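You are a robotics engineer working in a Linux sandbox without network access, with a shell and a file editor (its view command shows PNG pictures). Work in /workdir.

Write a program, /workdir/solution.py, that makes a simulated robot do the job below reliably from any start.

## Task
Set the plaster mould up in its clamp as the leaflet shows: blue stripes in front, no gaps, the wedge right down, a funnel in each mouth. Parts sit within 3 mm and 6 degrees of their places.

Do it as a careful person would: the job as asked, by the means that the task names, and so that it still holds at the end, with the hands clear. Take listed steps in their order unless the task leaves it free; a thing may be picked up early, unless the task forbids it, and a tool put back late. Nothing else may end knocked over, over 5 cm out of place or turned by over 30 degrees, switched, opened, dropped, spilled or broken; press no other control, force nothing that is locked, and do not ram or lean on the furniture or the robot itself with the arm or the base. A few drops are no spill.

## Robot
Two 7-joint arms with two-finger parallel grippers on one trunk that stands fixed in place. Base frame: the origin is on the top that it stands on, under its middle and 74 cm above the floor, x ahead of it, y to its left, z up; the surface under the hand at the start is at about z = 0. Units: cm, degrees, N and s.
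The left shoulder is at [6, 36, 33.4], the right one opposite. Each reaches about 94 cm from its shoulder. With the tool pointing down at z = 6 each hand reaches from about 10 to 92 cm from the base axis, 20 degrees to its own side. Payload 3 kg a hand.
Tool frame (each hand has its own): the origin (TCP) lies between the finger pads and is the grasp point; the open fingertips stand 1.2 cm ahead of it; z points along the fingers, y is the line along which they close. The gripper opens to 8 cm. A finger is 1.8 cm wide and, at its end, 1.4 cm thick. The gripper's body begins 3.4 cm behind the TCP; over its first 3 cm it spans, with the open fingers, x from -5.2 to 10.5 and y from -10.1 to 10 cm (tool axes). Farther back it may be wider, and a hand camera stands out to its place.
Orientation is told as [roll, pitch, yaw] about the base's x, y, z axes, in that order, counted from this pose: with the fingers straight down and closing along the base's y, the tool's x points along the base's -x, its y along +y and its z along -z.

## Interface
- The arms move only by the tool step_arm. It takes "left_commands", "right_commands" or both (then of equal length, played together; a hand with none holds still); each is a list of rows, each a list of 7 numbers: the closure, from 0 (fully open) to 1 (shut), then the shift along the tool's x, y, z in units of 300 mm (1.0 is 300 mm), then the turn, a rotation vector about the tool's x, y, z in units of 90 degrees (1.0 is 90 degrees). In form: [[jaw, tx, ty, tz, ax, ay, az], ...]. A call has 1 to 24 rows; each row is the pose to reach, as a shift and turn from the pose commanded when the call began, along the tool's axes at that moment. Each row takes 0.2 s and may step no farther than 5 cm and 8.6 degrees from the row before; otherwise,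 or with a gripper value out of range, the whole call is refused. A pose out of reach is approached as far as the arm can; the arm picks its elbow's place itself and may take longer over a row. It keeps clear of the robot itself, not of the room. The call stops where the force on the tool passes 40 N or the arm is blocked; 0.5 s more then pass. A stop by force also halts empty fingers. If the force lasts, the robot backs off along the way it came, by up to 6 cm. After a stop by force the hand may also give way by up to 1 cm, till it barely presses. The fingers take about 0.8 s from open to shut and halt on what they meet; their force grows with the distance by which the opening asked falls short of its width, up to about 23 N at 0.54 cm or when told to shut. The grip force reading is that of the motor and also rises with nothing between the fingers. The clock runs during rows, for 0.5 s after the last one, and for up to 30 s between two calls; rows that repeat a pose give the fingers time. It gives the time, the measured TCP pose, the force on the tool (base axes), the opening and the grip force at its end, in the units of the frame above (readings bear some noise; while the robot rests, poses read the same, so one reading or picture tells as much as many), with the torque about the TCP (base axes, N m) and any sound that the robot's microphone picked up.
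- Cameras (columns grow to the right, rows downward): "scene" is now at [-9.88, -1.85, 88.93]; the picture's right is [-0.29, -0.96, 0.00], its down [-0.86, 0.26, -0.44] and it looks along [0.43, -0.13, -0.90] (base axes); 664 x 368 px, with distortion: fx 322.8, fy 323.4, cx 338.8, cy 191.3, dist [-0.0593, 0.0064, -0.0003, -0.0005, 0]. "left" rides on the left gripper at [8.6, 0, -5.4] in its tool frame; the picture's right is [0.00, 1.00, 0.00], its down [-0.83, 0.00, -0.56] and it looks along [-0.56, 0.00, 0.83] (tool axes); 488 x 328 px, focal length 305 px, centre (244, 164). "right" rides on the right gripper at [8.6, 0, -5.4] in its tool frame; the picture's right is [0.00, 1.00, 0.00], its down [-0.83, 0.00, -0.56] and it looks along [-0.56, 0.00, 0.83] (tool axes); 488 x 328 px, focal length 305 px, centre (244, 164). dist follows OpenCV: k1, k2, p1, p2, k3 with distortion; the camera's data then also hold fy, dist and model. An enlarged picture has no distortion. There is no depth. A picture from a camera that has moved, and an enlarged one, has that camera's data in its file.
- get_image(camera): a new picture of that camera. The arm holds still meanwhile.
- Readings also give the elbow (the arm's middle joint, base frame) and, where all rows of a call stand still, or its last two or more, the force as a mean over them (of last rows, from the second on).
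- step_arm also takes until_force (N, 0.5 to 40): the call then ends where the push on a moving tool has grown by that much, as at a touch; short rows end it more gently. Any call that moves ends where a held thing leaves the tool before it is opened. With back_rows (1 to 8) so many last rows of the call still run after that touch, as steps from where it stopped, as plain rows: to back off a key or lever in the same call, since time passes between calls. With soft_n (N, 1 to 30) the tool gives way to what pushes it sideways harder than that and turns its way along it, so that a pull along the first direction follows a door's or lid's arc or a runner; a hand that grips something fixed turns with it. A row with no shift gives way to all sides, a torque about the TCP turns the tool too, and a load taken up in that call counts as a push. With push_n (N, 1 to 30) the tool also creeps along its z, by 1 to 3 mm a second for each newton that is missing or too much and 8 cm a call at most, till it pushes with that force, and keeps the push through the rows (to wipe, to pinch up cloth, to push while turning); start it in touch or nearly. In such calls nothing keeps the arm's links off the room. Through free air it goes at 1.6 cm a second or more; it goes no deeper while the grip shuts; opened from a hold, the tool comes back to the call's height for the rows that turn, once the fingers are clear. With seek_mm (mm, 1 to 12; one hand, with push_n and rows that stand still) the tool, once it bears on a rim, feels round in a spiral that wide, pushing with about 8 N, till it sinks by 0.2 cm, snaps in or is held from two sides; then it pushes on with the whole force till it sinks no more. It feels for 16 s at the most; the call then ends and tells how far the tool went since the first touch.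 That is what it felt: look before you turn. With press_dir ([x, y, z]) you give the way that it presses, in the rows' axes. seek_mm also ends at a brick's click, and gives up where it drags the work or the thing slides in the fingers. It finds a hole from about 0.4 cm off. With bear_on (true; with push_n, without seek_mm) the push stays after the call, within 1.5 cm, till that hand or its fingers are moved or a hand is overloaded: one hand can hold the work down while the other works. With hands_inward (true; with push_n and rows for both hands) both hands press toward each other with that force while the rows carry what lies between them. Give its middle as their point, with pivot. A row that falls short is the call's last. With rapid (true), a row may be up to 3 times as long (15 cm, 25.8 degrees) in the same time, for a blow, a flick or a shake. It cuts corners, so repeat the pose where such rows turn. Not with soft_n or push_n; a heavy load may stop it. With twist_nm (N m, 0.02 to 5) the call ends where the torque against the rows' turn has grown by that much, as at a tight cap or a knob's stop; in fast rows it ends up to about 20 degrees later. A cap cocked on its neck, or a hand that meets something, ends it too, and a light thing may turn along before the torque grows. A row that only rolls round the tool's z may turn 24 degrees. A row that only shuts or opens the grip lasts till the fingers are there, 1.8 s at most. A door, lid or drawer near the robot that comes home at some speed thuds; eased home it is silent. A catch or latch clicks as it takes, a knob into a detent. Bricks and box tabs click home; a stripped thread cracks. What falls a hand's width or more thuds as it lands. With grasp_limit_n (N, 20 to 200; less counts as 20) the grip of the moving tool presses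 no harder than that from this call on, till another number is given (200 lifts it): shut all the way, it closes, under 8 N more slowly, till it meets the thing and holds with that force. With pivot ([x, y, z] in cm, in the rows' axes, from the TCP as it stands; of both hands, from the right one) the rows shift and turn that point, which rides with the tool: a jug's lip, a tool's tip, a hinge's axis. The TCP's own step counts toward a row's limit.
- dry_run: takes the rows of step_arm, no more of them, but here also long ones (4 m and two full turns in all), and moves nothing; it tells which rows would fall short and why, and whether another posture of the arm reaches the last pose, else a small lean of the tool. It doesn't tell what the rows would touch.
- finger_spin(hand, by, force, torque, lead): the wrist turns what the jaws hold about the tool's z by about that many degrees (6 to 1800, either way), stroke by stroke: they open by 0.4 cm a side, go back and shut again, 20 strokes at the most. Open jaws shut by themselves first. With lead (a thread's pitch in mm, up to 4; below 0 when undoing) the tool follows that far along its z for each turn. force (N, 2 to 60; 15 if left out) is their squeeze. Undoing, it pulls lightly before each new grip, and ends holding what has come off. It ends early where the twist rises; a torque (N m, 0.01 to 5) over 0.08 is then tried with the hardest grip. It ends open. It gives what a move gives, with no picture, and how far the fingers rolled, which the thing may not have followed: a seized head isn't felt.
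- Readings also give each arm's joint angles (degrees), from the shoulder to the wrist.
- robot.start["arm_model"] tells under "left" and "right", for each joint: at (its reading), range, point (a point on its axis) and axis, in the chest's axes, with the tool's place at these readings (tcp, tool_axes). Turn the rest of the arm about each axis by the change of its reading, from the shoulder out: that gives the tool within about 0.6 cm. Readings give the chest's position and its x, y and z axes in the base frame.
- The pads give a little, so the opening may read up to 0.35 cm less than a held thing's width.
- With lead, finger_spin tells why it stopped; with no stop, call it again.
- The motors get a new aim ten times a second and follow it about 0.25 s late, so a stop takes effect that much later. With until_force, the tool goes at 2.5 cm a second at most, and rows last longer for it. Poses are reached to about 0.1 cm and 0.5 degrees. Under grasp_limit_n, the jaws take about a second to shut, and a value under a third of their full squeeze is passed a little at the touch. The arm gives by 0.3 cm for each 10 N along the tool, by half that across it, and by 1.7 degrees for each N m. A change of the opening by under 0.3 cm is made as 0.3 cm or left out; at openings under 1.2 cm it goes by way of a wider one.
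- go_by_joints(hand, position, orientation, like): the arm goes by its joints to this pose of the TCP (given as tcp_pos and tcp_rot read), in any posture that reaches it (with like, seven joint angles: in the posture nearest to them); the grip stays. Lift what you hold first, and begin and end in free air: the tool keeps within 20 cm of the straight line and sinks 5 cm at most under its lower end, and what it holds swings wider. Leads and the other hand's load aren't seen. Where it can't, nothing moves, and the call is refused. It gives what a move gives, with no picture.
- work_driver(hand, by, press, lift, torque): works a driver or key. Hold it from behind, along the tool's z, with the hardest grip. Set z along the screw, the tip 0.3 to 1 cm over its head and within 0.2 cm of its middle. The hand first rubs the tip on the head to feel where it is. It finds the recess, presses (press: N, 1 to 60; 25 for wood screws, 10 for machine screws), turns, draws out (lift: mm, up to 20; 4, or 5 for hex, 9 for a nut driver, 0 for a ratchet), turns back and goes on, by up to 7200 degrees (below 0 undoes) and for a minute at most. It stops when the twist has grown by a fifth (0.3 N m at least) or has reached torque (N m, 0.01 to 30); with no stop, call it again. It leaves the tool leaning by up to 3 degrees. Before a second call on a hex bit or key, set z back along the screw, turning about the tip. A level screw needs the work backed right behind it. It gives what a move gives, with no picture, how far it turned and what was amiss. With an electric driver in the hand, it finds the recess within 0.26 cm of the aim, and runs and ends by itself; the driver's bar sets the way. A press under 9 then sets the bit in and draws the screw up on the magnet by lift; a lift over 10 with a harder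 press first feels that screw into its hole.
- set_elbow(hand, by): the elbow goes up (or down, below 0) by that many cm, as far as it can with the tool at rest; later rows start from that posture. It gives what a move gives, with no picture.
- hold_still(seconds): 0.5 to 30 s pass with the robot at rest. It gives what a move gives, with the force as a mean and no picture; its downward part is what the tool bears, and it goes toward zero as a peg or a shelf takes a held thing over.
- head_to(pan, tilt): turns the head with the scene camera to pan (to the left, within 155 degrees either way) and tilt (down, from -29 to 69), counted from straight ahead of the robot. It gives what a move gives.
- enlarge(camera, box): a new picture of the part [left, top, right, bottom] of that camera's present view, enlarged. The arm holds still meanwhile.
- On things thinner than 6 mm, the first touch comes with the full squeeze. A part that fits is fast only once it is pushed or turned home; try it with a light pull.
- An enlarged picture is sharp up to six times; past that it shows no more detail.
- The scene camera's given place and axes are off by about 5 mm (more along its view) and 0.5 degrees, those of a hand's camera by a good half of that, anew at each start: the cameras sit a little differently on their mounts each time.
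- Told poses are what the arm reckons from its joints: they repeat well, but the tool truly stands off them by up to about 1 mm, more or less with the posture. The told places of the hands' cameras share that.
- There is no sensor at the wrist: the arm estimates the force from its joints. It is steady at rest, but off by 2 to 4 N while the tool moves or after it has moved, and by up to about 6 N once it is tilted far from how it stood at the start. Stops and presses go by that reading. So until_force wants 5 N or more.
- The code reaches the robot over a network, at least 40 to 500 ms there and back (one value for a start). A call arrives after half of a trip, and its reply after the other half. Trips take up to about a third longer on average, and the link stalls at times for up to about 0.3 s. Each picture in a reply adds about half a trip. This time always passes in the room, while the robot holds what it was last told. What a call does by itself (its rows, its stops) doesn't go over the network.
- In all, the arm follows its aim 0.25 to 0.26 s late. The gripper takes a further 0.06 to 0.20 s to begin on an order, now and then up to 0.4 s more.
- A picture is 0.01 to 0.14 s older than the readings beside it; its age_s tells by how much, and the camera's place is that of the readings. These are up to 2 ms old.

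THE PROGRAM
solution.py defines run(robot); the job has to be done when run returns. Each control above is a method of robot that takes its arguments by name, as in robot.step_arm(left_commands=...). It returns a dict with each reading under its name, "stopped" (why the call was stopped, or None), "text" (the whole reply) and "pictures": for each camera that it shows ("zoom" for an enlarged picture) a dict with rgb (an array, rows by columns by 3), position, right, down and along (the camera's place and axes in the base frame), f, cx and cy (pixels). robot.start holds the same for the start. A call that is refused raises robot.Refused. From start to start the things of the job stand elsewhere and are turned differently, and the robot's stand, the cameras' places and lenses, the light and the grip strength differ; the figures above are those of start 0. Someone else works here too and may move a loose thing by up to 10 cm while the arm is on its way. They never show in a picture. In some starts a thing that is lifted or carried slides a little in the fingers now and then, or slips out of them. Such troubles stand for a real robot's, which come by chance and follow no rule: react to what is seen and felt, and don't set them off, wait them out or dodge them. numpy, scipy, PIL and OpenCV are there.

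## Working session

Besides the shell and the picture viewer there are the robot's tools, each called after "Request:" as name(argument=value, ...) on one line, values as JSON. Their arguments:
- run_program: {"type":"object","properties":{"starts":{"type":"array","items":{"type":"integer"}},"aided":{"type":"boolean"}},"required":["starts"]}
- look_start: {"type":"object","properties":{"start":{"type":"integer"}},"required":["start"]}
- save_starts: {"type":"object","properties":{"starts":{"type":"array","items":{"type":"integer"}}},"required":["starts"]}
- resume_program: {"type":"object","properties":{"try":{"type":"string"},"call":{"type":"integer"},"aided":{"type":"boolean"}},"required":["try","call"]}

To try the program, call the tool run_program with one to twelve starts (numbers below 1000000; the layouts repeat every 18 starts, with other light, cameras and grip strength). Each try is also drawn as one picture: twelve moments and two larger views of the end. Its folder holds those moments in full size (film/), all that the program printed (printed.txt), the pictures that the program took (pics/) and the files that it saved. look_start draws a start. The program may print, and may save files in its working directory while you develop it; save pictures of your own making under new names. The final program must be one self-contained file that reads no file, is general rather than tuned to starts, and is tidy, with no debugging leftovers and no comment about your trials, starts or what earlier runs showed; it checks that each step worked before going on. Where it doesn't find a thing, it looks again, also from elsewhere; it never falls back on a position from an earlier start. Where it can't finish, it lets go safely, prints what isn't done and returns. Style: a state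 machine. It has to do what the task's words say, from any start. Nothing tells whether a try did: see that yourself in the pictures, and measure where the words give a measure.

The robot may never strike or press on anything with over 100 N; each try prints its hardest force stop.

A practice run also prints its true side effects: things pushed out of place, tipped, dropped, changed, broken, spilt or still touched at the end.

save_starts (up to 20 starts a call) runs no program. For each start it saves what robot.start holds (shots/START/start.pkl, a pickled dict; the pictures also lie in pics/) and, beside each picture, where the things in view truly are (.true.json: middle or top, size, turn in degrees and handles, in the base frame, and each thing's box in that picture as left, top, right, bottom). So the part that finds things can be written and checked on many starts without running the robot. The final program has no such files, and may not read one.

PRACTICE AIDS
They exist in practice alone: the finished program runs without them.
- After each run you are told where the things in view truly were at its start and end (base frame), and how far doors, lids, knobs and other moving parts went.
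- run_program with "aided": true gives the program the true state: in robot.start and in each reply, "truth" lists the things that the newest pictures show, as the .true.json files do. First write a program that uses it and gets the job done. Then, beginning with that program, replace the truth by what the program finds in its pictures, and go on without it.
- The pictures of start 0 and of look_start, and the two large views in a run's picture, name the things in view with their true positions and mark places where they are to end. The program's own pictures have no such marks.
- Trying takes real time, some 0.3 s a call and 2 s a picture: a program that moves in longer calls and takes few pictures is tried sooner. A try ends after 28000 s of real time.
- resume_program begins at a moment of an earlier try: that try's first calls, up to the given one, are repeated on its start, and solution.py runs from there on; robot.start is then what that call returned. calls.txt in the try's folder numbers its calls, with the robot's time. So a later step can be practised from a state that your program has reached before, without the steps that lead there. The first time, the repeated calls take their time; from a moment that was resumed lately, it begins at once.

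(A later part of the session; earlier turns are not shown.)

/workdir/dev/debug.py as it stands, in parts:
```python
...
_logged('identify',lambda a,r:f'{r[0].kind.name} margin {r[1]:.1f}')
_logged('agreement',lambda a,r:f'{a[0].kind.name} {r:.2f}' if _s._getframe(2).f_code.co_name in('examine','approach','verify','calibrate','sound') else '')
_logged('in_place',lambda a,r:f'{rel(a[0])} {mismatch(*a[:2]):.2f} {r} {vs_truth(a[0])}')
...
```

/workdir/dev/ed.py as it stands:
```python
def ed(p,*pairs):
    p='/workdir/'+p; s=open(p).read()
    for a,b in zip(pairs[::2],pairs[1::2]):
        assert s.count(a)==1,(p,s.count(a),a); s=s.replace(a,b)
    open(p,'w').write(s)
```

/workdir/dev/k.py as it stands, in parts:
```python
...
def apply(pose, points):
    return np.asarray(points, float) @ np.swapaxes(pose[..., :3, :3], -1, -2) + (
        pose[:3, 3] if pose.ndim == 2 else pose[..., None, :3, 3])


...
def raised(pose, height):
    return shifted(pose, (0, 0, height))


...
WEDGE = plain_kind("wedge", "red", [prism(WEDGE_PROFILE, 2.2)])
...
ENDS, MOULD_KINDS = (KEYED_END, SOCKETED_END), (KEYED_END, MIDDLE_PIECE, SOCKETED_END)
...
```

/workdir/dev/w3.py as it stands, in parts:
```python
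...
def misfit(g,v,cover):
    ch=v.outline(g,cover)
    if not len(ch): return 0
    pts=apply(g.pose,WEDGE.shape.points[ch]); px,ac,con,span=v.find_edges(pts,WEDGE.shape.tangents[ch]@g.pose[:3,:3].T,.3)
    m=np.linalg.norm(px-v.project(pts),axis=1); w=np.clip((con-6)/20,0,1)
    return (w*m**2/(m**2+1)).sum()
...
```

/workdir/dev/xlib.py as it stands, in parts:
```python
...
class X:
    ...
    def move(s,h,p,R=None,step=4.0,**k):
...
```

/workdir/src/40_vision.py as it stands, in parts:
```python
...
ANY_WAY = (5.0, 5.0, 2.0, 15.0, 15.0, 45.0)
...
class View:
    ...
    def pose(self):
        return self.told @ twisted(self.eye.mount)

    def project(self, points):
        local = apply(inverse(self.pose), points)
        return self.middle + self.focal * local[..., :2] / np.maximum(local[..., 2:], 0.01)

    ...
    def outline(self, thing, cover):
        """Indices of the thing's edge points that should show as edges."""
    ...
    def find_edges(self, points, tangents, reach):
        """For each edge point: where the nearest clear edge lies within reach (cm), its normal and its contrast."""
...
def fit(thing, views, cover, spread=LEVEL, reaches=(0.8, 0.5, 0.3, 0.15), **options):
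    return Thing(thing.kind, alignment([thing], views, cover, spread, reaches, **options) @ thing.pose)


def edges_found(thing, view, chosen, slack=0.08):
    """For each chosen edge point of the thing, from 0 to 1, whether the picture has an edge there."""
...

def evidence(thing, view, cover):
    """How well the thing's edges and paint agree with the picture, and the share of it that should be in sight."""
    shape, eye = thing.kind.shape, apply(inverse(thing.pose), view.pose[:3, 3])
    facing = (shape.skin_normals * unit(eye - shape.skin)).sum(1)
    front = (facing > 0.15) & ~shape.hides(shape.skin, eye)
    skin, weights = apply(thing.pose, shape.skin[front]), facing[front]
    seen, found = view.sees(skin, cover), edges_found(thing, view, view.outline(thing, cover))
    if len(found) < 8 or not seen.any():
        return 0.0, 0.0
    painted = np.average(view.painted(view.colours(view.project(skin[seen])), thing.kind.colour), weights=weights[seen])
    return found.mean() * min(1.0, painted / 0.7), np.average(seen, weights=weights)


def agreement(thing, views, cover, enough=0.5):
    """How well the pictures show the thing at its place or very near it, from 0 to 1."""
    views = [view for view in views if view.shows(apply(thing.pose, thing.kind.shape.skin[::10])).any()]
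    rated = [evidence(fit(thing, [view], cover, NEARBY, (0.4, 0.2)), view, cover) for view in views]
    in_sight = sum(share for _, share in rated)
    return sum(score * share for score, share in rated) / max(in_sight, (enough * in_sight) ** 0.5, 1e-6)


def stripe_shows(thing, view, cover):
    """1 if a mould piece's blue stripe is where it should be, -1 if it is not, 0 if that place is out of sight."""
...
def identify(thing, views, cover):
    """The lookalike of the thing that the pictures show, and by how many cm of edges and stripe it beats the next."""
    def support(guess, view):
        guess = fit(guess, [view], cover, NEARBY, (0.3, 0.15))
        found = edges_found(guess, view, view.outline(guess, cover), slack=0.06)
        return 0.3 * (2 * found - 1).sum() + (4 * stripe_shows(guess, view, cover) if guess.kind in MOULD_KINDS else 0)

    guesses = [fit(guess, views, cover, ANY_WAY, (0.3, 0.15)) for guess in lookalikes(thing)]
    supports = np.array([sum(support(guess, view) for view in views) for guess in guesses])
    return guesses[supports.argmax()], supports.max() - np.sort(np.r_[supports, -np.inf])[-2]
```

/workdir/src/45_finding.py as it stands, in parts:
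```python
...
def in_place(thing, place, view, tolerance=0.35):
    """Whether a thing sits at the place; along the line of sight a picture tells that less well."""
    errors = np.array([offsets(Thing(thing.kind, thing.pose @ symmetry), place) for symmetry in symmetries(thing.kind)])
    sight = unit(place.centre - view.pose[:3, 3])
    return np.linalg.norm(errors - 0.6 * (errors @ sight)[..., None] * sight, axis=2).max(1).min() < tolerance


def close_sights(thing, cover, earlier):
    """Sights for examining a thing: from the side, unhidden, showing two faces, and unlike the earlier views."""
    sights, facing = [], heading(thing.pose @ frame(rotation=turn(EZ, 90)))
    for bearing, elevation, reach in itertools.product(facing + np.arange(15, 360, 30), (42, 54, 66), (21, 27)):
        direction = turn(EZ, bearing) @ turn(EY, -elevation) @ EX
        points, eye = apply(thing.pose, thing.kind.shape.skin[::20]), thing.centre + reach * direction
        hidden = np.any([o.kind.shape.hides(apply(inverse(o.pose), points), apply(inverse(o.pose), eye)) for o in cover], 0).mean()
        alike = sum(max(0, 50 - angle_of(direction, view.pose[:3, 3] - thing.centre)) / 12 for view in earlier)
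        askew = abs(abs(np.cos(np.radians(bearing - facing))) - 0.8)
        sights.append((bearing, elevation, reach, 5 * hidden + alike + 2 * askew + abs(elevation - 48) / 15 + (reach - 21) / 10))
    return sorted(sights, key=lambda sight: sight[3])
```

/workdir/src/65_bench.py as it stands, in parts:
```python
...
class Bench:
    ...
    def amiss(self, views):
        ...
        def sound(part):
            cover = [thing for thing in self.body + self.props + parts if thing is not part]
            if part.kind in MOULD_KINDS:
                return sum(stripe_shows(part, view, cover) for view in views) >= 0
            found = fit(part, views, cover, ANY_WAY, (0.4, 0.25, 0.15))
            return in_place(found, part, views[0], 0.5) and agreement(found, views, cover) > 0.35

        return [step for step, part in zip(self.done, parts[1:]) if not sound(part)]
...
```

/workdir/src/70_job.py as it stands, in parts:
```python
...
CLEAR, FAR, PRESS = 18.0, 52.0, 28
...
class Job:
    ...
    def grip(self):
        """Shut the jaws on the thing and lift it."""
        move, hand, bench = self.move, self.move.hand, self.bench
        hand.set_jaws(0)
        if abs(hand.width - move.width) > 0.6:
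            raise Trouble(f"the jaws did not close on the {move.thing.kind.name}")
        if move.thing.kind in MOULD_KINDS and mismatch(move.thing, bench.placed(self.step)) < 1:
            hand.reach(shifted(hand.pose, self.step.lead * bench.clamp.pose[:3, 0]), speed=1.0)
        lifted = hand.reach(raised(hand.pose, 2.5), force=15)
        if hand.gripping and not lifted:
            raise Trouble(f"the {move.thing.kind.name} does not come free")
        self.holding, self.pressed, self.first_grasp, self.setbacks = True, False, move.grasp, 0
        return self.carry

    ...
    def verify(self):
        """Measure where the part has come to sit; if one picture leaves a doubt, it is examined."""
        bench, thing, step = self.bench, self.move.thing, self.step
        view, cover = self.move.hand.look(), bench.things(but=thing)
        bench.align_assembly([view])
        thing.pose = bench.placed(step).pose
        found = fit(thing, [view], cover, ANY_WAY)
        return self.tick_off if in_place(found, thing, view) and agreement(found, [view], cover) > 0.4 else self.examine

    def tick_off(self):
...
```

```bash
cd /workdir/dev; cat > e_tmp.py <<'E'
from ed import ed
ed('src/40_vision.py',
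'''def evidence(thing, view, cover):
''','''def misfit(thing, view, chosen):
    """How many of the chosen edge points of the thing have a clear edge of the picture beside them rather than on them."""
    if not len(chosen):
        return 0.0
    points = apply(thing.pose, thing.kind.shape.points[chosen])
    pixels, _, contrast, _ = view.find_edges(points, thing.kind.shape.tangents[chosen] @ thing.pose[:3, :3].T, 0.3)
    misses = ((pixels - view.project(points)) ** 2).sum(1)
    return np.clip((contrast - 6) / 20, 0, 1) @ (misses / (misses + 1))


def evidence(thing, view, cover):
''',
'''    """The lookalike of the thing that the pictures show, and by how many cm of edges and stripe it beats the next."""
''','''    """The lookalike of the thing that the pictures show, and by how many cm of edges it beats the next.

    A mould piece is told by its stripe as well; the two sides of the wedge differ only in the slope of its top.
    """
''',
'''        found = edges_found(guess, view, view.outline(guess, cover), slack=0.06)
        return 0.3 * (2 * found - 1).sum() + (4 * stripe_shows(guess, view, cover) if guess.kind in MOULD_KINDS else 0)
''','''        chosen = view.outline(guess, cover)
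        edges = 0.3 * (2 * edges_found(guess, view, chosen, slack=0.06) - 1).sum()
        if guess.kind in MOULD_KINDS:
            return edges + 4 * stripe_shows(guess, view, cover)
        return (edges - misfit(guess, view, chosen)) / 2
''')
ed('src/45_finding.py',
'''def close_sights(''','''def sits_well(part, views, cover, tolerance=0.35):
    """Whether the pictures show the part at its pose, and the wedge the right way round."""
    found = fit(part, views, cover, ANY_WAY, (0.5, 0.3, 0.15))
    found = identify(found, views, cover)[0] if part.kind is WEDGE else found
    return in_place(found, part, views[0], tolerance) and agreement(found, views, cover) > 0.35


def close_sights(''')
ed('src/65_bench.py',
'''            found = fit(part, views, cover, ANY_WAY, (0.4, 0.25, 0.15))
            return in_place(found, part, views[0], 0.5) and agreement(found, views, cover) > 0.35
''','''            return sits_well(part, views, cover, 0.5)
''')
ed('src/70_job.py',
'''        found = fit(thing, [view], cover, ANY_WAY)
        return self.tick_off if in_place(found, thing, view) and agreement(found, [view], cover) > 0.4 else self.examine
''','''        return self.tick_off if sits_well(thing, [view], cover) else self.examine
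''',
'''raised(hand.pose, 2.5), force=15)
        if hand.gripping''','''raised(hand.pose, 2.5), force=PRESS if move.thing.kind is WEDGE else 15)
        if hand.gripping''')
ed('dev/debug.py',"'calibrate','sound')","'calibrate','sits_well')")
E
python3 e_tmp.py; cd ..; python3 dev/build.py dev/debug.py; cd dev; for r in 93:step5 115:step2; do echo "#### $r"; awk -v a=${r#*:} '$0~a{s=1} /step[46]/&&s{exit} s' ../runs/030_start${r%:*}/log.txt | grep -v ' look F\|  #.* step\|  #.* go_b\|identify\|agreement' | awk '/== survey/{s=1;print} /== choose/{s=0} !s||/^!!|tumbled/' | cut -c1-130 | sed 's/  */ /g' | grep -v "hold d\|== grip\|== carry\|== recover\|== choose\|== examine\|== approach" | head -50; done
```

```text
#### 93:step5
 2s step5 left pressu[ 7.02 10.12 -0.18][ 0. -0. 85.3] final[ 40. -19.] cost6.7 grasp[0.5 0. 6.8] z[ 0. 0. -1.] x[-1. 0. 0.
 pressu[ 6.93 10.09 -0.07][ 0.1 -0.1 84.7] 
 2s step5 left pressu[ 6.93 10.09 -0.07][ 0.1 -0.1 84.7] final[ 40. -19.] cost7.1 grasp[0.5 0. 6.8] z[ 0. 0. -1.] x[-1. 0. 0.
 pressu[ 6.91 10.15 -0.06][ 0.1 -0.1 84.7] 
!! Trouble: the pressure block slipped from the jaws.
== survey #422
 in_place socket[17.17 0. 1.24][-0.2 -0. -0.1] 0.08 True 
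 socket[17.17 0. 1.24][-0.2 -0. -0.1] 
== tick_off #452
 56s step5 left pressu[17.91 6.98 0.9 ][-89.6 -90. -67.5] SHOVE[ 47. -13.] cost8.7 grasp[0.89 1.9 8.89] z[-0.95 0.31 0. ] 
 pressu[17.93 6.99 0.93][ 19.4 -89.3 -176.4] 
 94s step5 left pressu[17.93 6.99 0.93][ 19.4 -89.3 -176.4] SHOVE[ 47. -13.] cost8.6 grasp[0.73 1.92 8.91] z[-0.95 0.3 -0.0
!! Trouble: the pressure block has been moved.
== survey #471
 61s step5 left pressu[17.93 7.03 0.93][ 19.4 -89.3 -176.4] SHOVE[ 47. -13.] cost8.6 grasp[0.73 1.92 8.91] z[-0.95 0.3 -0.0
 pressu[17.93 6.98 0.94][ 20.1 -89.4 -177.2] 
 108s step5 left pressu[17.93 6.98 0.94][ 20.1 -89.4 -177.2] SHOVE[ 47. -13.] cost8.7 grasp[0.75 1.92 8.91] z[-0.95 0.31 -0.
 pressu[17.9 7.03 0.94][ 20.1 -89.4 -177.2] 
== shove #512
== survey #516
 50s step5 left pressu[13.74 6.62 0.9 ][-91.6 -90. -68.3] SHOVE[46. -9.] cost9.2 grasp[ 0.89 2.15 10.35] z[-0.95 0.31 0. ]
 pressu[13.72 6.58 1.03][107.2 -88.9 93.9] 
 52s step5 left pressu[13.72 6.58 1.03][107.2 -88.9 93.9] SHOVE[46. -9.] cost9.2 grasp[ 0.78 2.27 10.32] z[-0.96 0.29 0.01]
 pressu[13.75 6.62 1.03][107.2 -88.9 93.9] 
== shove #576
== survey #580
 pressu[10.91 6.62 1.02][101.3 -88.9 97.9] 
!! Trouble: there is no way to take the pressure block.
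== survey #616
 pressu[10.89 6.59 1. ][105.3 -88.7 94. ] 
!! Trouble: there is no way to take the pressure block.
== survey #650
 pressu[10.9 6.61 1. ][101.3 -88.8 97.9] 
!! Trouble: there is no way to take the pressure block.
== survey #684
 pressu[10.91 6.61 1. ][ 99. -88.8 100.3] 
!! Trouble: there is no way to take the pressure block.
== survey #718
 pressu[10.89 6.59 1. ][105.5 -88.7 93.8] 
!! Trouble: there is no way to take the pressure block.
#### 115:step2
 1s step2 left middle[-3.22 8.84 -0.11][ -0. 0. 133.4] final[39. -9.] cost1.0 grasp[0.5 0. 5.7] z[-0.09 0. -1. ] x[-1. 
 middle[-3.22 8.83 -0.05][ 0.1 0.2 133.8] 
 3s step2 left middle[-3.22 8.83 -0.05][ 0.1 0.2 133.8] final[39. -9.] cost1.7 grasp[0.5 0. 5.7] z[-0.09 0. -1. ] x[-1. 
 middle[-3.23 8.78 -0.05][ 0.1 0.2 133.8] 
!! Trouble: the middle mould piece slipped from the jaws.
== survey #155
 in_place middle[ 5.12 -0.04 1.24][0.2 0.2 0.1] 0.10 True 
 middle[ 5.12 -0.04 1.24][0.2 0.2 0.1] 
== tick_off #186
 77s step2 right middle[ 39.5 -19.58 -0.01][ 0. -0. -97.5] aside[ 46. -43.] cost14.2 grasp[0. 0. 7.6] z[ 0.71 0. -0.71
 middle[ 39.39 -19.6 -0.04][ 0.1 -0. 82.2] 
 65s step2 left middle[ 39.39 -19.6 -0.04][ 0.1 -0. 82.2] aside[44. 21.] cost14.1 grasp[0. 0. 6.3] z[-0.42 0. -0.91] x[ 0
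 middle[ 39.44 -19.63 -0.04][ 0.1 -0. 82.2] 
== put_aside #223
 middle[-20.27 4.46 0.04][-0.2 0.2 89.8] 
 1s step2 right middle[-20.27 4.46 0.04][-0.2 0.2 89.8] final[40. -9.] cost2.2 grasp[0.5 0. 6.9] z[ 0. 0. -1.] x[ 1. -0. 
 middle[-20.38 4.49 0.04][-0.2 0.2 89.8] 
!! Trouble: the middle mould piece slipped from the jaws.
== survey #264
 in_place middle[ 5.15 -0.07 1.22][0. 0.1 0.1] 0.10 True 
 middle[ 5.15 -0.07 1.22][0. 0.1 0.1] 
== tick_off #295
 1s step2 right middle[-14.08 1.97 -0.01][ 0. 0. -134.3] final[40. -9.] cost2.5 grasp[0. 0. 6.9] z[-0.09 0. -1. ]
 middle[-14.07 2.06 0.03][ 0.2 -0. 46. ] 
 0s step2 left middle[-14.07 2.06 0.03][ 0.2 -0. 46. ] final[40. -9.] cost2.0 grasp[0. 0. 6.9] z[-0.09 0. -1. ] x[-1. 
 middle[-14.06 2.02 0.03][ 0.2 -0. 46. ] 
== lower #319
 clamp [39.47 0.66 0.12] -89.84
== slide #327
== release #328
== verify #330
 in_place middle[ 9.41 -0.01 1.36][-0.2 -1.6 0. ] 0.25 True 
 clamp [39.45 0.67 0.02] -89.84
== tick_off #332
 21s step3 left middle[8.71 6.52 2.78][ 90. 0. -96.3] SHOVE[47. 5.] cost7.6 grasp[-0.37 1.04 -3.06] z[ 0.31 -0.95 -0.03] x[
 middle[0.98 7.31 2.78][90.1 -0.3 83.4] 
 29s step3 left middle[0.98 7.31 2.78][90.1 -0.3 83.4] SHOVE[48. 13.] cost7.6 grasp[ 0.37 1.06 10.86] z[-0.31 -0.95 0.04] x[-0.
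 middle[0.98 7.34 2.78][90.1 -0.3 83.4] 
== shove #347
!! Trouble: the middle mould piece cannot be pushed.
== survey #352
 19s step3 left middle[-4.18 5.87 2.78][90. 0. 97.2] SHOVE[43. 25.] cost5.0 grasp[ 0.37 1.04 10.95] z[-0.31 -0.95 -0.04] x[
 middle[-4.23 5.96 2.82][89.8 0.4 96.5] 
 27s step3 left middle[-4.23 5.96 2.82][89.8 0.4 96.5] SHOVE[43. 25.] cost5.0 grasp[ 0.36 0.97 10.95] z[-0.3 -0.95 -0.04] x[
 middle[-4.22 5.9 2.82][89.8 0.4 96.5] 
== shove #393
!! Trouble: the middle mould piece cannot be pushed.
== survey #398
 35s step3 left middle[-4.22 5.9 2.82][89.8 0.4 96.5] SHOVE[43. 25.] cost5.0 grasp[-0.02 2.53 10.92] z[ 0.01 -1. -0. ] x[
 middle[-5.16 5.65 2.83][89.8 0.7 99.4] 
```

```bash
cd /workdir && wc src/*.py && ls runs | tail -30
```

```text
   148    640   5472 src/10_geometry.py
    80    507   4470 src/20_kinematics.py
    85    487   4261 src/30_shapes.py
   118    628   4874 src/35_parts.py
   251   1655  13541 src/40_vision.py
   250   1897  15251 src/45_finding.py
    48    392   2814 src/50_body.py
   130    600   5924 src/55_robot.py
   298   2156  17883 src/60_planning.py
   279   1926  15736 src/65_bench.py
   441   2124  21105 src/70_job.py
  2128  13012 111331 total
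023_start41
023_start42
023_start43
023_start44
023_start45
023_start46
023_start76
024_start100
024_start101
024_start102
024_start104
024_start105
024_start106
024_start107
024_start93
024_start94
024_start98
024_start99
025_start93
030_start102
030_start1029
030_start1041
030_start105
030_start109
030_start110
030_start113
030_start114
030_start115
030_start75
030_start93
```

```bash
cd /workdir && cat src/70_job.py
```

```text
# ---------------------------------------------------------------- the job as a state machine

MOST_TROUBLES, MOST_MOVES = 30, 40
CLEAR, FAR, PRESS = 18.0, 52.0, 28
CALIBRATION_SIGHTS = ((0, 85, 42), (100, 60, 27), (180, 55, 28), (260, 60, 27))
DESCENT = ((2.3, 2.5), (-0.5, 0.8))  # heights above the goal, and the speeds on the way to them
NUDGES = np.vstack([np.zeros(3), 0.36 * turn(EZ, [90, 270, 30, 210, 150, 330]) @ EX])
SEARCHES = (((-10, 24), (-10, 0), (-10, -24)), ((-22, 36), (0, 30), (6, 10), (-22, 0), (6, -10), (0, -30), (-22, -36)))


def sights_near(bearing, elevation, reach):
    return [(bearing + b, min(90, elevation + e), reach + r, abs(b) / 20 + e / 10 + r / 6)
            for b in (0, -20, 20, -40, 40) for e in (0, 10, 20) for r in (0, 6)]


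class Job:
    """Each state is a method that does its part, checks it and returns the next state."""

    def __init__(self, robot):
        self.rig = Rig(robot)
        self.bench = Bench(self.rig)
        self.step = self.move = self.first_grasp = None
        self.holding = self.pressed = self.shaken = False
        self.examined, self.rechecked, self.fresh_views, self.doubted = set(), set(), [], frame()
        self.troubles = self.moves = self.setbacks = 0

    def run(self):
        state = self.draw_back
        while state:
            try:
                state = state()
            except Trouble as trouble:
                print(f"Trouble: {trouble}.")
                self.troubles += 1
                state = self.recover if self.troubles <= MOST_TROUBLES else self.give_up

    # ---- getting about and looking

    def load(self, hand):
        """What the hand holds, or None, and the boxes that both fill if it slides a little."""
        boxes = hand_boxes(hand.width)
        if not self.holding or hand is not self.move.hand:
            return None, boxes
        held, in_jaws = self.move.thing, inverse(self.move.grasp)
        return held, Boxes.joined([boxes, held.kind.boxes.at(in_jaws), held.kind.boxes.at(shifted(in_jaws, SLIDE * EZ))])

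    def swing(self, hand, posture):
        """Take the hand, with what it holds, to the posture on a free way that the robot accepts."""
        held, boxes = self.load(hand)
        for _ in range(6):
            stops = self.bench.planner(hand, held, hand.other.angles).route(posture, boxes)
            if stops is None:
                break
            if all(hand.swing(stop) for stop in stops if np.abs(hand.angles - stop).max() > 1):
                return
        hand.shunned.append(hand.chain.tool_pose(posture))
        hand.refused.clear()
        if hand.pose[2, 3] < 40:
            hand.reach(raised(hand.pose, 4))
        raise Trouble(f"there is no free way for the {hand.side} arm")

    def park(self, hand):
        if hand.astray > 3:
            self.swing(hand, hand.aside)

    def view_of(self, hand, target, sights):
        """A picture of the target from the best of the sights that the hand can get to, or None."""
        self.park(hand.other)
        for posture in self.bench.planner(hand).viewpoints(target, sights)[:3]:
            with suppress(Trouble):
                self.swing(hand, posture)
                return hand.look()
        return None

    def calibrate(self, hand):
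        """Learn how the hand's camera sits, from pictures of the clamp on all sides; one that keeps failing is done without."""
        if hand.eye.calibrated or hand.eye.blind:
            return
        bench, veer = self.bench, 25 * (hand.eye.failures % 3)
        sights = [sights_near(bearing + veer, *rest) for bearing, *rest in CALIBRATION_SIGHTS]
        views = list(filter(None, (self.view_of(hand, bench.clamp.centre, choice) for choice in sights)))
        clamp, score = calibrate_on(bench.clamp, hand.eye, views, bench.things(but=bench.clamp)) if len(views) > 1 else (None, 0)
        if score < 0.68:
            hand.eye.failures += 1
            hand.eye.blind = hand.eye.failures >= 3 and hand.other.eye.calibrated
            raise Trouble(f"the {hand.side} camera does not make out the clamp")
        bench.clamp.pose, hand.eye.calibrated = clamp.pose, True

    def handier(self, point):
        """The hand for which the point lies at the easier distance, unless its camera keeps failing."""
        def unease(hand):
            return hand.eye.blind, hand.eye.failures // 2, abs(np.linalg.norm(point[:2] - hand.chain.shoulder[:2]) - 42)

        return min(self.rig.hands, key=unease)

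    def find_clamp(self):
        for pan in self.rig.robot.start["head pan, tilt"][0] + np.array([0, -35, 35]):
            overview = self.rig.overview(pan)
            for self.bench.clamp in discover([overview], [CLAMP], TABLE, self.bench.things()):
                self.bench.props = discover([overview], [LEAFLET], self.bench.area(), self.bench.things())
                for hand in self.rig.hands:
                    hand.make_way_for(self.bench.clamp.centre)
                return overview
        raise Trouble("the clamp is not to be seen")

    # ---- holding things

    def check_hold(self):
        """See how the thing now sits in the jaws; returns the picture."""
        move, hand, thing = self.move, self.move.hand, self.move.thing
        view, before = hand.look(), move.grasp
        if not hand.gripping:
            raise Trouble(f"the {thing.kind.name} slipped from the jaws")
        thing.pose = hand.pose @ inverse(before)
        thing.pose = held_pose(thing, view, hand.pose, self.bench.things(but=thing))
        move.grasp = inverse(thing.pose) @ hand.pose
        if distance(move.grasp, before) > 0.6 or angle_between(move.grasp, before) > 6:
            raise Trouble(f"the {thing.kind.name} slid in the jaws")
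        return view

    def aim(self, height):
        """The tool's pose that holds the thing at a height above its goal; in the clamp that is a little to the right."""
        lead = self.step.lead + self.step.slant * height if self.move.final else 0
        return shifted(self.move.goal @ self.move.grasp, lead * self.bench.clamp.pose[:3, 0] + height * EZ)

    def let_go(self):
        move, hand = self.move, self.move.hand
        hand.set_jaws(move.opening)
        move.thing.pose, self.holding = move.goal, False
        hand.glide(raised(hand.pose, HOVER))

    def clear_hands(self):
        """Raise both hands above the things, and let go of what is stuck in them."""
        for hand in self.rig.hands:
            if hand.gripping:
                hand.set_jaws(self.move.opening)
            if hand.pose[2, 3] < CLEAR:
                hand.reach(raised(hand.pose, CLEAR - hand.pose[2, 3]), force=15)
            hand.set_jaws(FULLY_OPEN)

    # ---- states

    def draw_back(self):
        """Take the hands away from the wall behind the table."""
        for hand in self.rig.hands:
            if hand.pose[0, 3] > FAR:
                hand.glide(shifted(hand.pose, (FAR - hand.pose[0, 3], 0, 2)), speed=5)
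        return self.survey

    def survey(self):
        """Find the clamp and all loose things, from the head and then from above with the hands."""
        bench, self.bench.surveyed = self.bench, False
        for hand in sorted(self.rig.hands, key=lambda hand: -hand.astray):
            self.swing(hand, LOOKOUT)
        overview = self.rig.overview(angle_about(EZ, EX, bench.clamp.centre + 10 * EX)) if bench.clamp else self.find_clamp()
        views, self.fresh_views = [overview, *self.fresh_views], []
        for offsets in SEARCHES:
            for x, y in offsets:
                target = bench.clamp.centre * (1, 1, 0) + (x, y, 2) + min(4, self.troubles) * turn(EZ, 100 * self.troubles) @ EX
                hand = self.handier(target)
                self.calibrate(hand)
                views += filter(None, [self.view_of(hand, target, [(b, e, 42, (90 - e) / 10) for b in range(0, 360, 45) for e in (75, 88)])])
            if not overview.eye.calibrated:
                fit(bench.clamp, [overview], bench.body, FIXED, (1.6, 1.2, 0.8, 0.5, 0.3, 0.15), eye=overview.eye)
                overview.eye.calibrated = True
            bench.take_stock(views)
            if not bench.missing():
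                break
        bench.hunt(views)
        bench.surveyed = True
        return self.choose

    def choose(self):
        """Plan the next transfer; a thing is examined before it is taken."""
        bench = self.bench
        if self.shaken and bench.done and bench.done[-1].kind is not FUNNEL:
            bench.doubt(bench.done[-1])
        self.shaken = False
        if not bench.steps_left():
            return self.inspect
        self.step = step = bench.steps_left()[0]
        for intruder in bench.intruders(step)[:1]:
            if intruder not in self.examined:
                return self.look_at(intruder)
        things = [thing for thing in bench.loose if thing.kind is step.kind or (
            family(thing.kind) is family(step.kind) and thing not in self.examined)]
        if not things:
            raise Trouble(f"no {step.kind.name} is to be seen")
        self.move = bench.plan(self.rig.hands, things, step)
        if self.move is None:
            for thing in set(things) - self.examined:
                return self.look_at(thing)
            for hand in self.rig.hands:
                hand.shunned.clear()
            self.examined.clear()
            raise Trouble(f"there is no way to take the {step.kind.name}")
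        if not (self.move.hand.eye.calibrated or self.move.hand.eye.blind):
            self.calibrate(self.move.hand)
            return self.choose
        return self.approach if self.move.thing in self.examined else self.examine

    def look_at(self, thing):
        self.move = Transfer(self.handier(thing.centre), thing)
        return self.examine

    def examine(self):
        """Look at the thing from close by until its place and its way round are certain, or else put it in plainer view."""
        thing, bench, views = self.move.thing, self.bench, []
        for hand in (self.move.hand,) * 4 + (self.move.hand.other,) * 2:
            hand = hand.other if hand.eye.blind else hand
            self.calibrate(hand)
            cover = bench.things(but=thing)
            view = self.view_of(hand, thing.centre, close_sights(thing, cover, views))
            if view is None:
                continue
            views.append(view)
            self.fresh_views = views
            if len(views) == 1:
                thing.pose = relocate(thing, view, cover).pose
            found, margin = identify(fit(thing, views, cover, ANY_WAY), views, cover)
            if agreement(found, views, cover) < 0.55:
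                bench.dismiss(thing)
                raise Trouble(f"the {thing.kind.name} is not where it was seen")
            thing.kind, thing.pose = found.kind, settled(found)
            if len(views) > 1 and margin > 3.5:
                bench.refine(views, but=thing)
                self.examined.add(thing)
                self.fresh_views = []
                if thing.kind is not self.step.kind or thing not in bench.intruders(self.step):
                    return self.choose
                bench.align_assembly(views)
                return self.tick_off if in_place(thing, bench.placed(self.step), view) else self.choose
        aside = next(bench.to_rest(self.rig.hands, thing), None) if views else None
        if aside is None:
            bench.dismiss(thing)
            raise Trouble(f"the pictures do not show which way round the {thing.kind.name} is")
        self.move, self.fresh_views = aside, []
        return self.approach

    def approach(self):
        """Bring the open jaws round the thing, looking on the way whether it is still there."""
        move, hand, thing = self.move, self.move.hand, self.move.thing
        self.moves += 1
        if self.moves > MOST_MOVES:
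            return self.give_up
        self.park(hand.other)
        self.swing(hand, move.above_thing)
        hand.set_jaws(move.opening)
        self.examined.discard(thing)
        for height, limit in ((HOVER, 1.0), (0.0, 0.5)):
            if not hand.reach(raised(thing.pose @ move.grasp, height)):
                hand.shunned.append(thing.pose @ move.grasp)
                raise Trouble(f"the hand met something on its way to the {thing.kind.name}")
            view, cover = hand.look(), self.bench.things(but=thing)
            found = fit(thing, [view], cover, UNTURNED, (0.6, 0.4, 0.2))
            edges = edges_found(found, view, view.outline(thing, cover))
            if len(edges) < 15:
                continue
            if edges.mean() > 0.35 and mismatch(found, thing) < limit:
                thing.pose = found.pose
            elif distance(thing.pose, self.doubted) > 0.5:
                self.doubted, self.fresh_views = thing.pose, [view]
                raise Trouble(f"the {thing.kind.name} has been moved")
        hand.reach(thing.pose @ move.grasp)
        return self.grip if move.width else self.shove

    def shove(self):
        """Push the thing along the table, out of its corner."""
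        move, hand = self.move, self.move.hand
        start, end = hand.pose, move.goal @ move.grasp
        way = unit((end - start)[:3, 3])
        if not hand.reach(shifted(end, way), force=10):
            hand.shunned.append(start)
            raise Trouble(f"the {move.thing.kind.name} cannot be pushed")
        hand.glide(shifted(end, -0.5 * way))
        self.let_go()
        self.bench.loose.remove(move.thing)
        return self.survey

    def grip(self):
        """Shut the jaws on the thing and lift it."""
        move, hand, bench = self.move, self.move.hand, self.bench
        hand.set_jaws(0)
        if abs(hand.width - move.width) > 0.6:
            raise Trouble(f"the jaws did not close on the {move.thing.kind.name}")
        if move.thing.kind in MOULD_KINDS and mismatch(move.thing, bench.placed(self.step)) < 1:
            hand.reach(shifted(hand.pose, self.step.lead * bench.clamp.pose[:3, 0]), speed=1.0)
        lifted = hand.reach(raised(hand.pose, 2.5), force=PRESS if move.thing.kind is WEDGE else 15)
        if hand.gripping and not lifted:
            raise Trouble(f"the {move.thing.kind.name} does not come free")
        self.holding, self.pressed, self.first_grasp, self.setbacks = True, False, move.grasp, 0
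        return self.carry

    def carry(self):
        """Carry the thing low and slowly to above its goal; only where that cannot be done is it swung high."""
        move, hand = self.move, self.move.hand
        self.check_hold()
        held, boxes = self.load(hand)
        way = self.bench.planner(hand, held, hand.other.angles).low_way(move, raised(self.aim(HOVER), -HOVER), boxes)
        if way is None or not hand.trace(way):
            self.check_hold()
            hand.reach(raised(hand.pose, max(0, HOVER - apply(held.pose, held.kind.shape.corners)[:, 2].min())), force=15)
            self.check_hold()
            self.swing(hand, move.above_goal)
        return self.lower if move.final else self.put_aside

    def put_aside(self):
        """Set the thing down on the table, to be taken in another way or to be out of the way."""
        for height, speed in DESCENT:
            self.check_hold()
            if not self.move.hand.reach(self.aim(height), speed):
                break
        if distance(self.move.hand.pose, self.aim(0)) > 4:
            raise Trouble(f"the {self.move.thing.kind.name} met something on its way down")
        self.let_go()
        return self.examine

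    def lower(self):
        """Bring the part down a little beside its place, aiming anew on the way and feeling round where it meets a rim."""
        move, hand, bench, step = self.move, self.move.hand, self.bench, self.step
        in_clamp, nudges = inverse(bench.clamp.pose) @ move.goal, list(NUDGES)

        def elevation():
            return hand.pose[2, 3] - self.aim(0)[2, 3]

        for height, speed in DESCENT:
            bench.align_assembly([self.check_hold()])
            while True:
                move.goal = bench.clamp.pose @ shifted(in_clamp, nudges[0])
                hand.reach(self.aim(elevation()))
                hand.reach(self.aim(height), speed)
                if elevation() < max(height, 0) + step.play:
                    break
                hand.glide(raised(hand.pose, 0.6))
                self.check_hold()
                del nudges[0]
                if not nudges:
                    raise Trouble(f"the {step.kind.name} does not go down into its place")
        return self.release if step.kind in (WEDGE, FUNNEL) else self.slide

    def slide(self):
        """Push the part to the left until it bears on its neighbour."""
        hand, left = self.move.hand, -self.bench.clamp.pose[:3, 0]
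        hand.reach(shifted(hand.pose, (self.step.lead + 0.6) * left), speed=0.4, force=12)
        return self.release

    def release(self):
        self.let_go()
        return self.press if self.step.kind is WEDGE else self.verify

    def press(self):
        """Push the wedge right down with the shut fingers."""
        bench, wedge = self.bench, self.move.thing
        top = apply(bench.placed(self.step).pose, np.insert(np.mean(WEDGE_PROFILE[2:], 0), 1, 0))
        for hand in (self.move.hand, self.move.hand.other):
            for pose, posture in bench.planner(hand, but=wedge).pushes(top, range(0, 360, 30))[:1]:
                self.calibrate(hand)
                self.park(hand.other)
                self.swing(hand, posture)
                hand.set_jaws(0)
                hand.reach(raised(pose, 2.5))
                hand.reach(raised(pose, -1.5), speed=0.6, force=PRESS)
                hand.glide(raised(pose, HOVER))
                hand.set_jaws(FULLY_OPEN)
                self.move.hand, self.pressed = hand, True
                return self.verify
        raise Trouble("the top of the wedge is out of reach")

    def verify(self):
        """Measure where the part has come to sit; if one picture leaves a doubt, it is examined."""
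        bench, thing, step = self.bench, self.move.thing, self.step
        view, cover = self.move.hand.look(), bench.things(but=thing)
        bench.align_assembly([view])
        thing.pose = bench.placed(step).pose
        return self.tick_off if sits_well(thing, [view], cover) else self.examine

    def tick_off(self):
        if self.step.kind is WEDGE and not self.pressed:
            return self.press
        self.bench.loose.remove(self.move.thing)
        self.bench.done.append(self.step)
        return self.choose

    def inspect(self):
        """Look the whole mould over from the front; a funnel or the wedge that seems amiss is examined anew."""
        bench = self.bench
        target = apply(bench.clamp.pose, (MOULD / 2 + 1.5, 0, 6))
        hand, front = self.handier(target), heading(bench.clamp.pose) - 90
        self.calibrate(hand)
        views = list(filter(None, (self.view_of(hand, target, sights_near(front + aside, 40, 28)) for aside in (-25, 25))))
        for step in bench.amiss(views):
            if step not in self.rechecked:
                self.rechecked.add(step)
                bench.doubt(step)
                return self.choose if step.kind in (WEDGE, FUNNEL) else self.give_up
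        return self.finish

    def recover(self):
        """Go on with what the hand still holds, or else get the hands clear for a new survey."""
        self.rig.call("hold_still", seconds=1.0)
        if self.holding:
            if self.move.hand.gripping:
                return self.replan
            self.holding, self.shaken = False, True
            self.bench.loose.remove(self.move.thing)
        self.clear_hands()
        return self.survey

    def replan(self):
        """Find a new way for the held thing; a heavy one that has slid far, or one that will not go in, is taken anew."""
        move = self.move
        self.setbacks += 1
        if self.setbacks > 3:
            move.hand.shunned.append(move.goal @ move.grasp)
            self.shaken = True
        regrip = self.setbacks > 3 or (move.thing.kind in MOULD_KINDS and distance(move.grasp, self.first_grasp) > 1.2)
        self.move = self.bench.onward(move, self.step, regrip) or move
        return self.carry

    def finish(self):
        for hand in self.rig.hands:
            with suppress(Trouble):
                self.park(hand)

    def give_up(self):
        """Set down what is held, draw back and tell what is left."""
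        with suppress(Trouble):
            if self.holding:
                hand = self.move.hand
                self.move = self.bench.onward(replace(self.move, final=True), self.step, regrip=True) or self.move
                with suppress(Trouble):
                    self.carry()
                hand.reach(raised(hand.pose, -hand.pose[2, 3]), force=6)
                self.let_go()
            self.clear_hands()
        print("Not done:", ", ".join(step.kind.name for step in self.bench.steps_left()) or "the last inspection")
        return self.finish


def run(robot):
    Job(robot).run()
```

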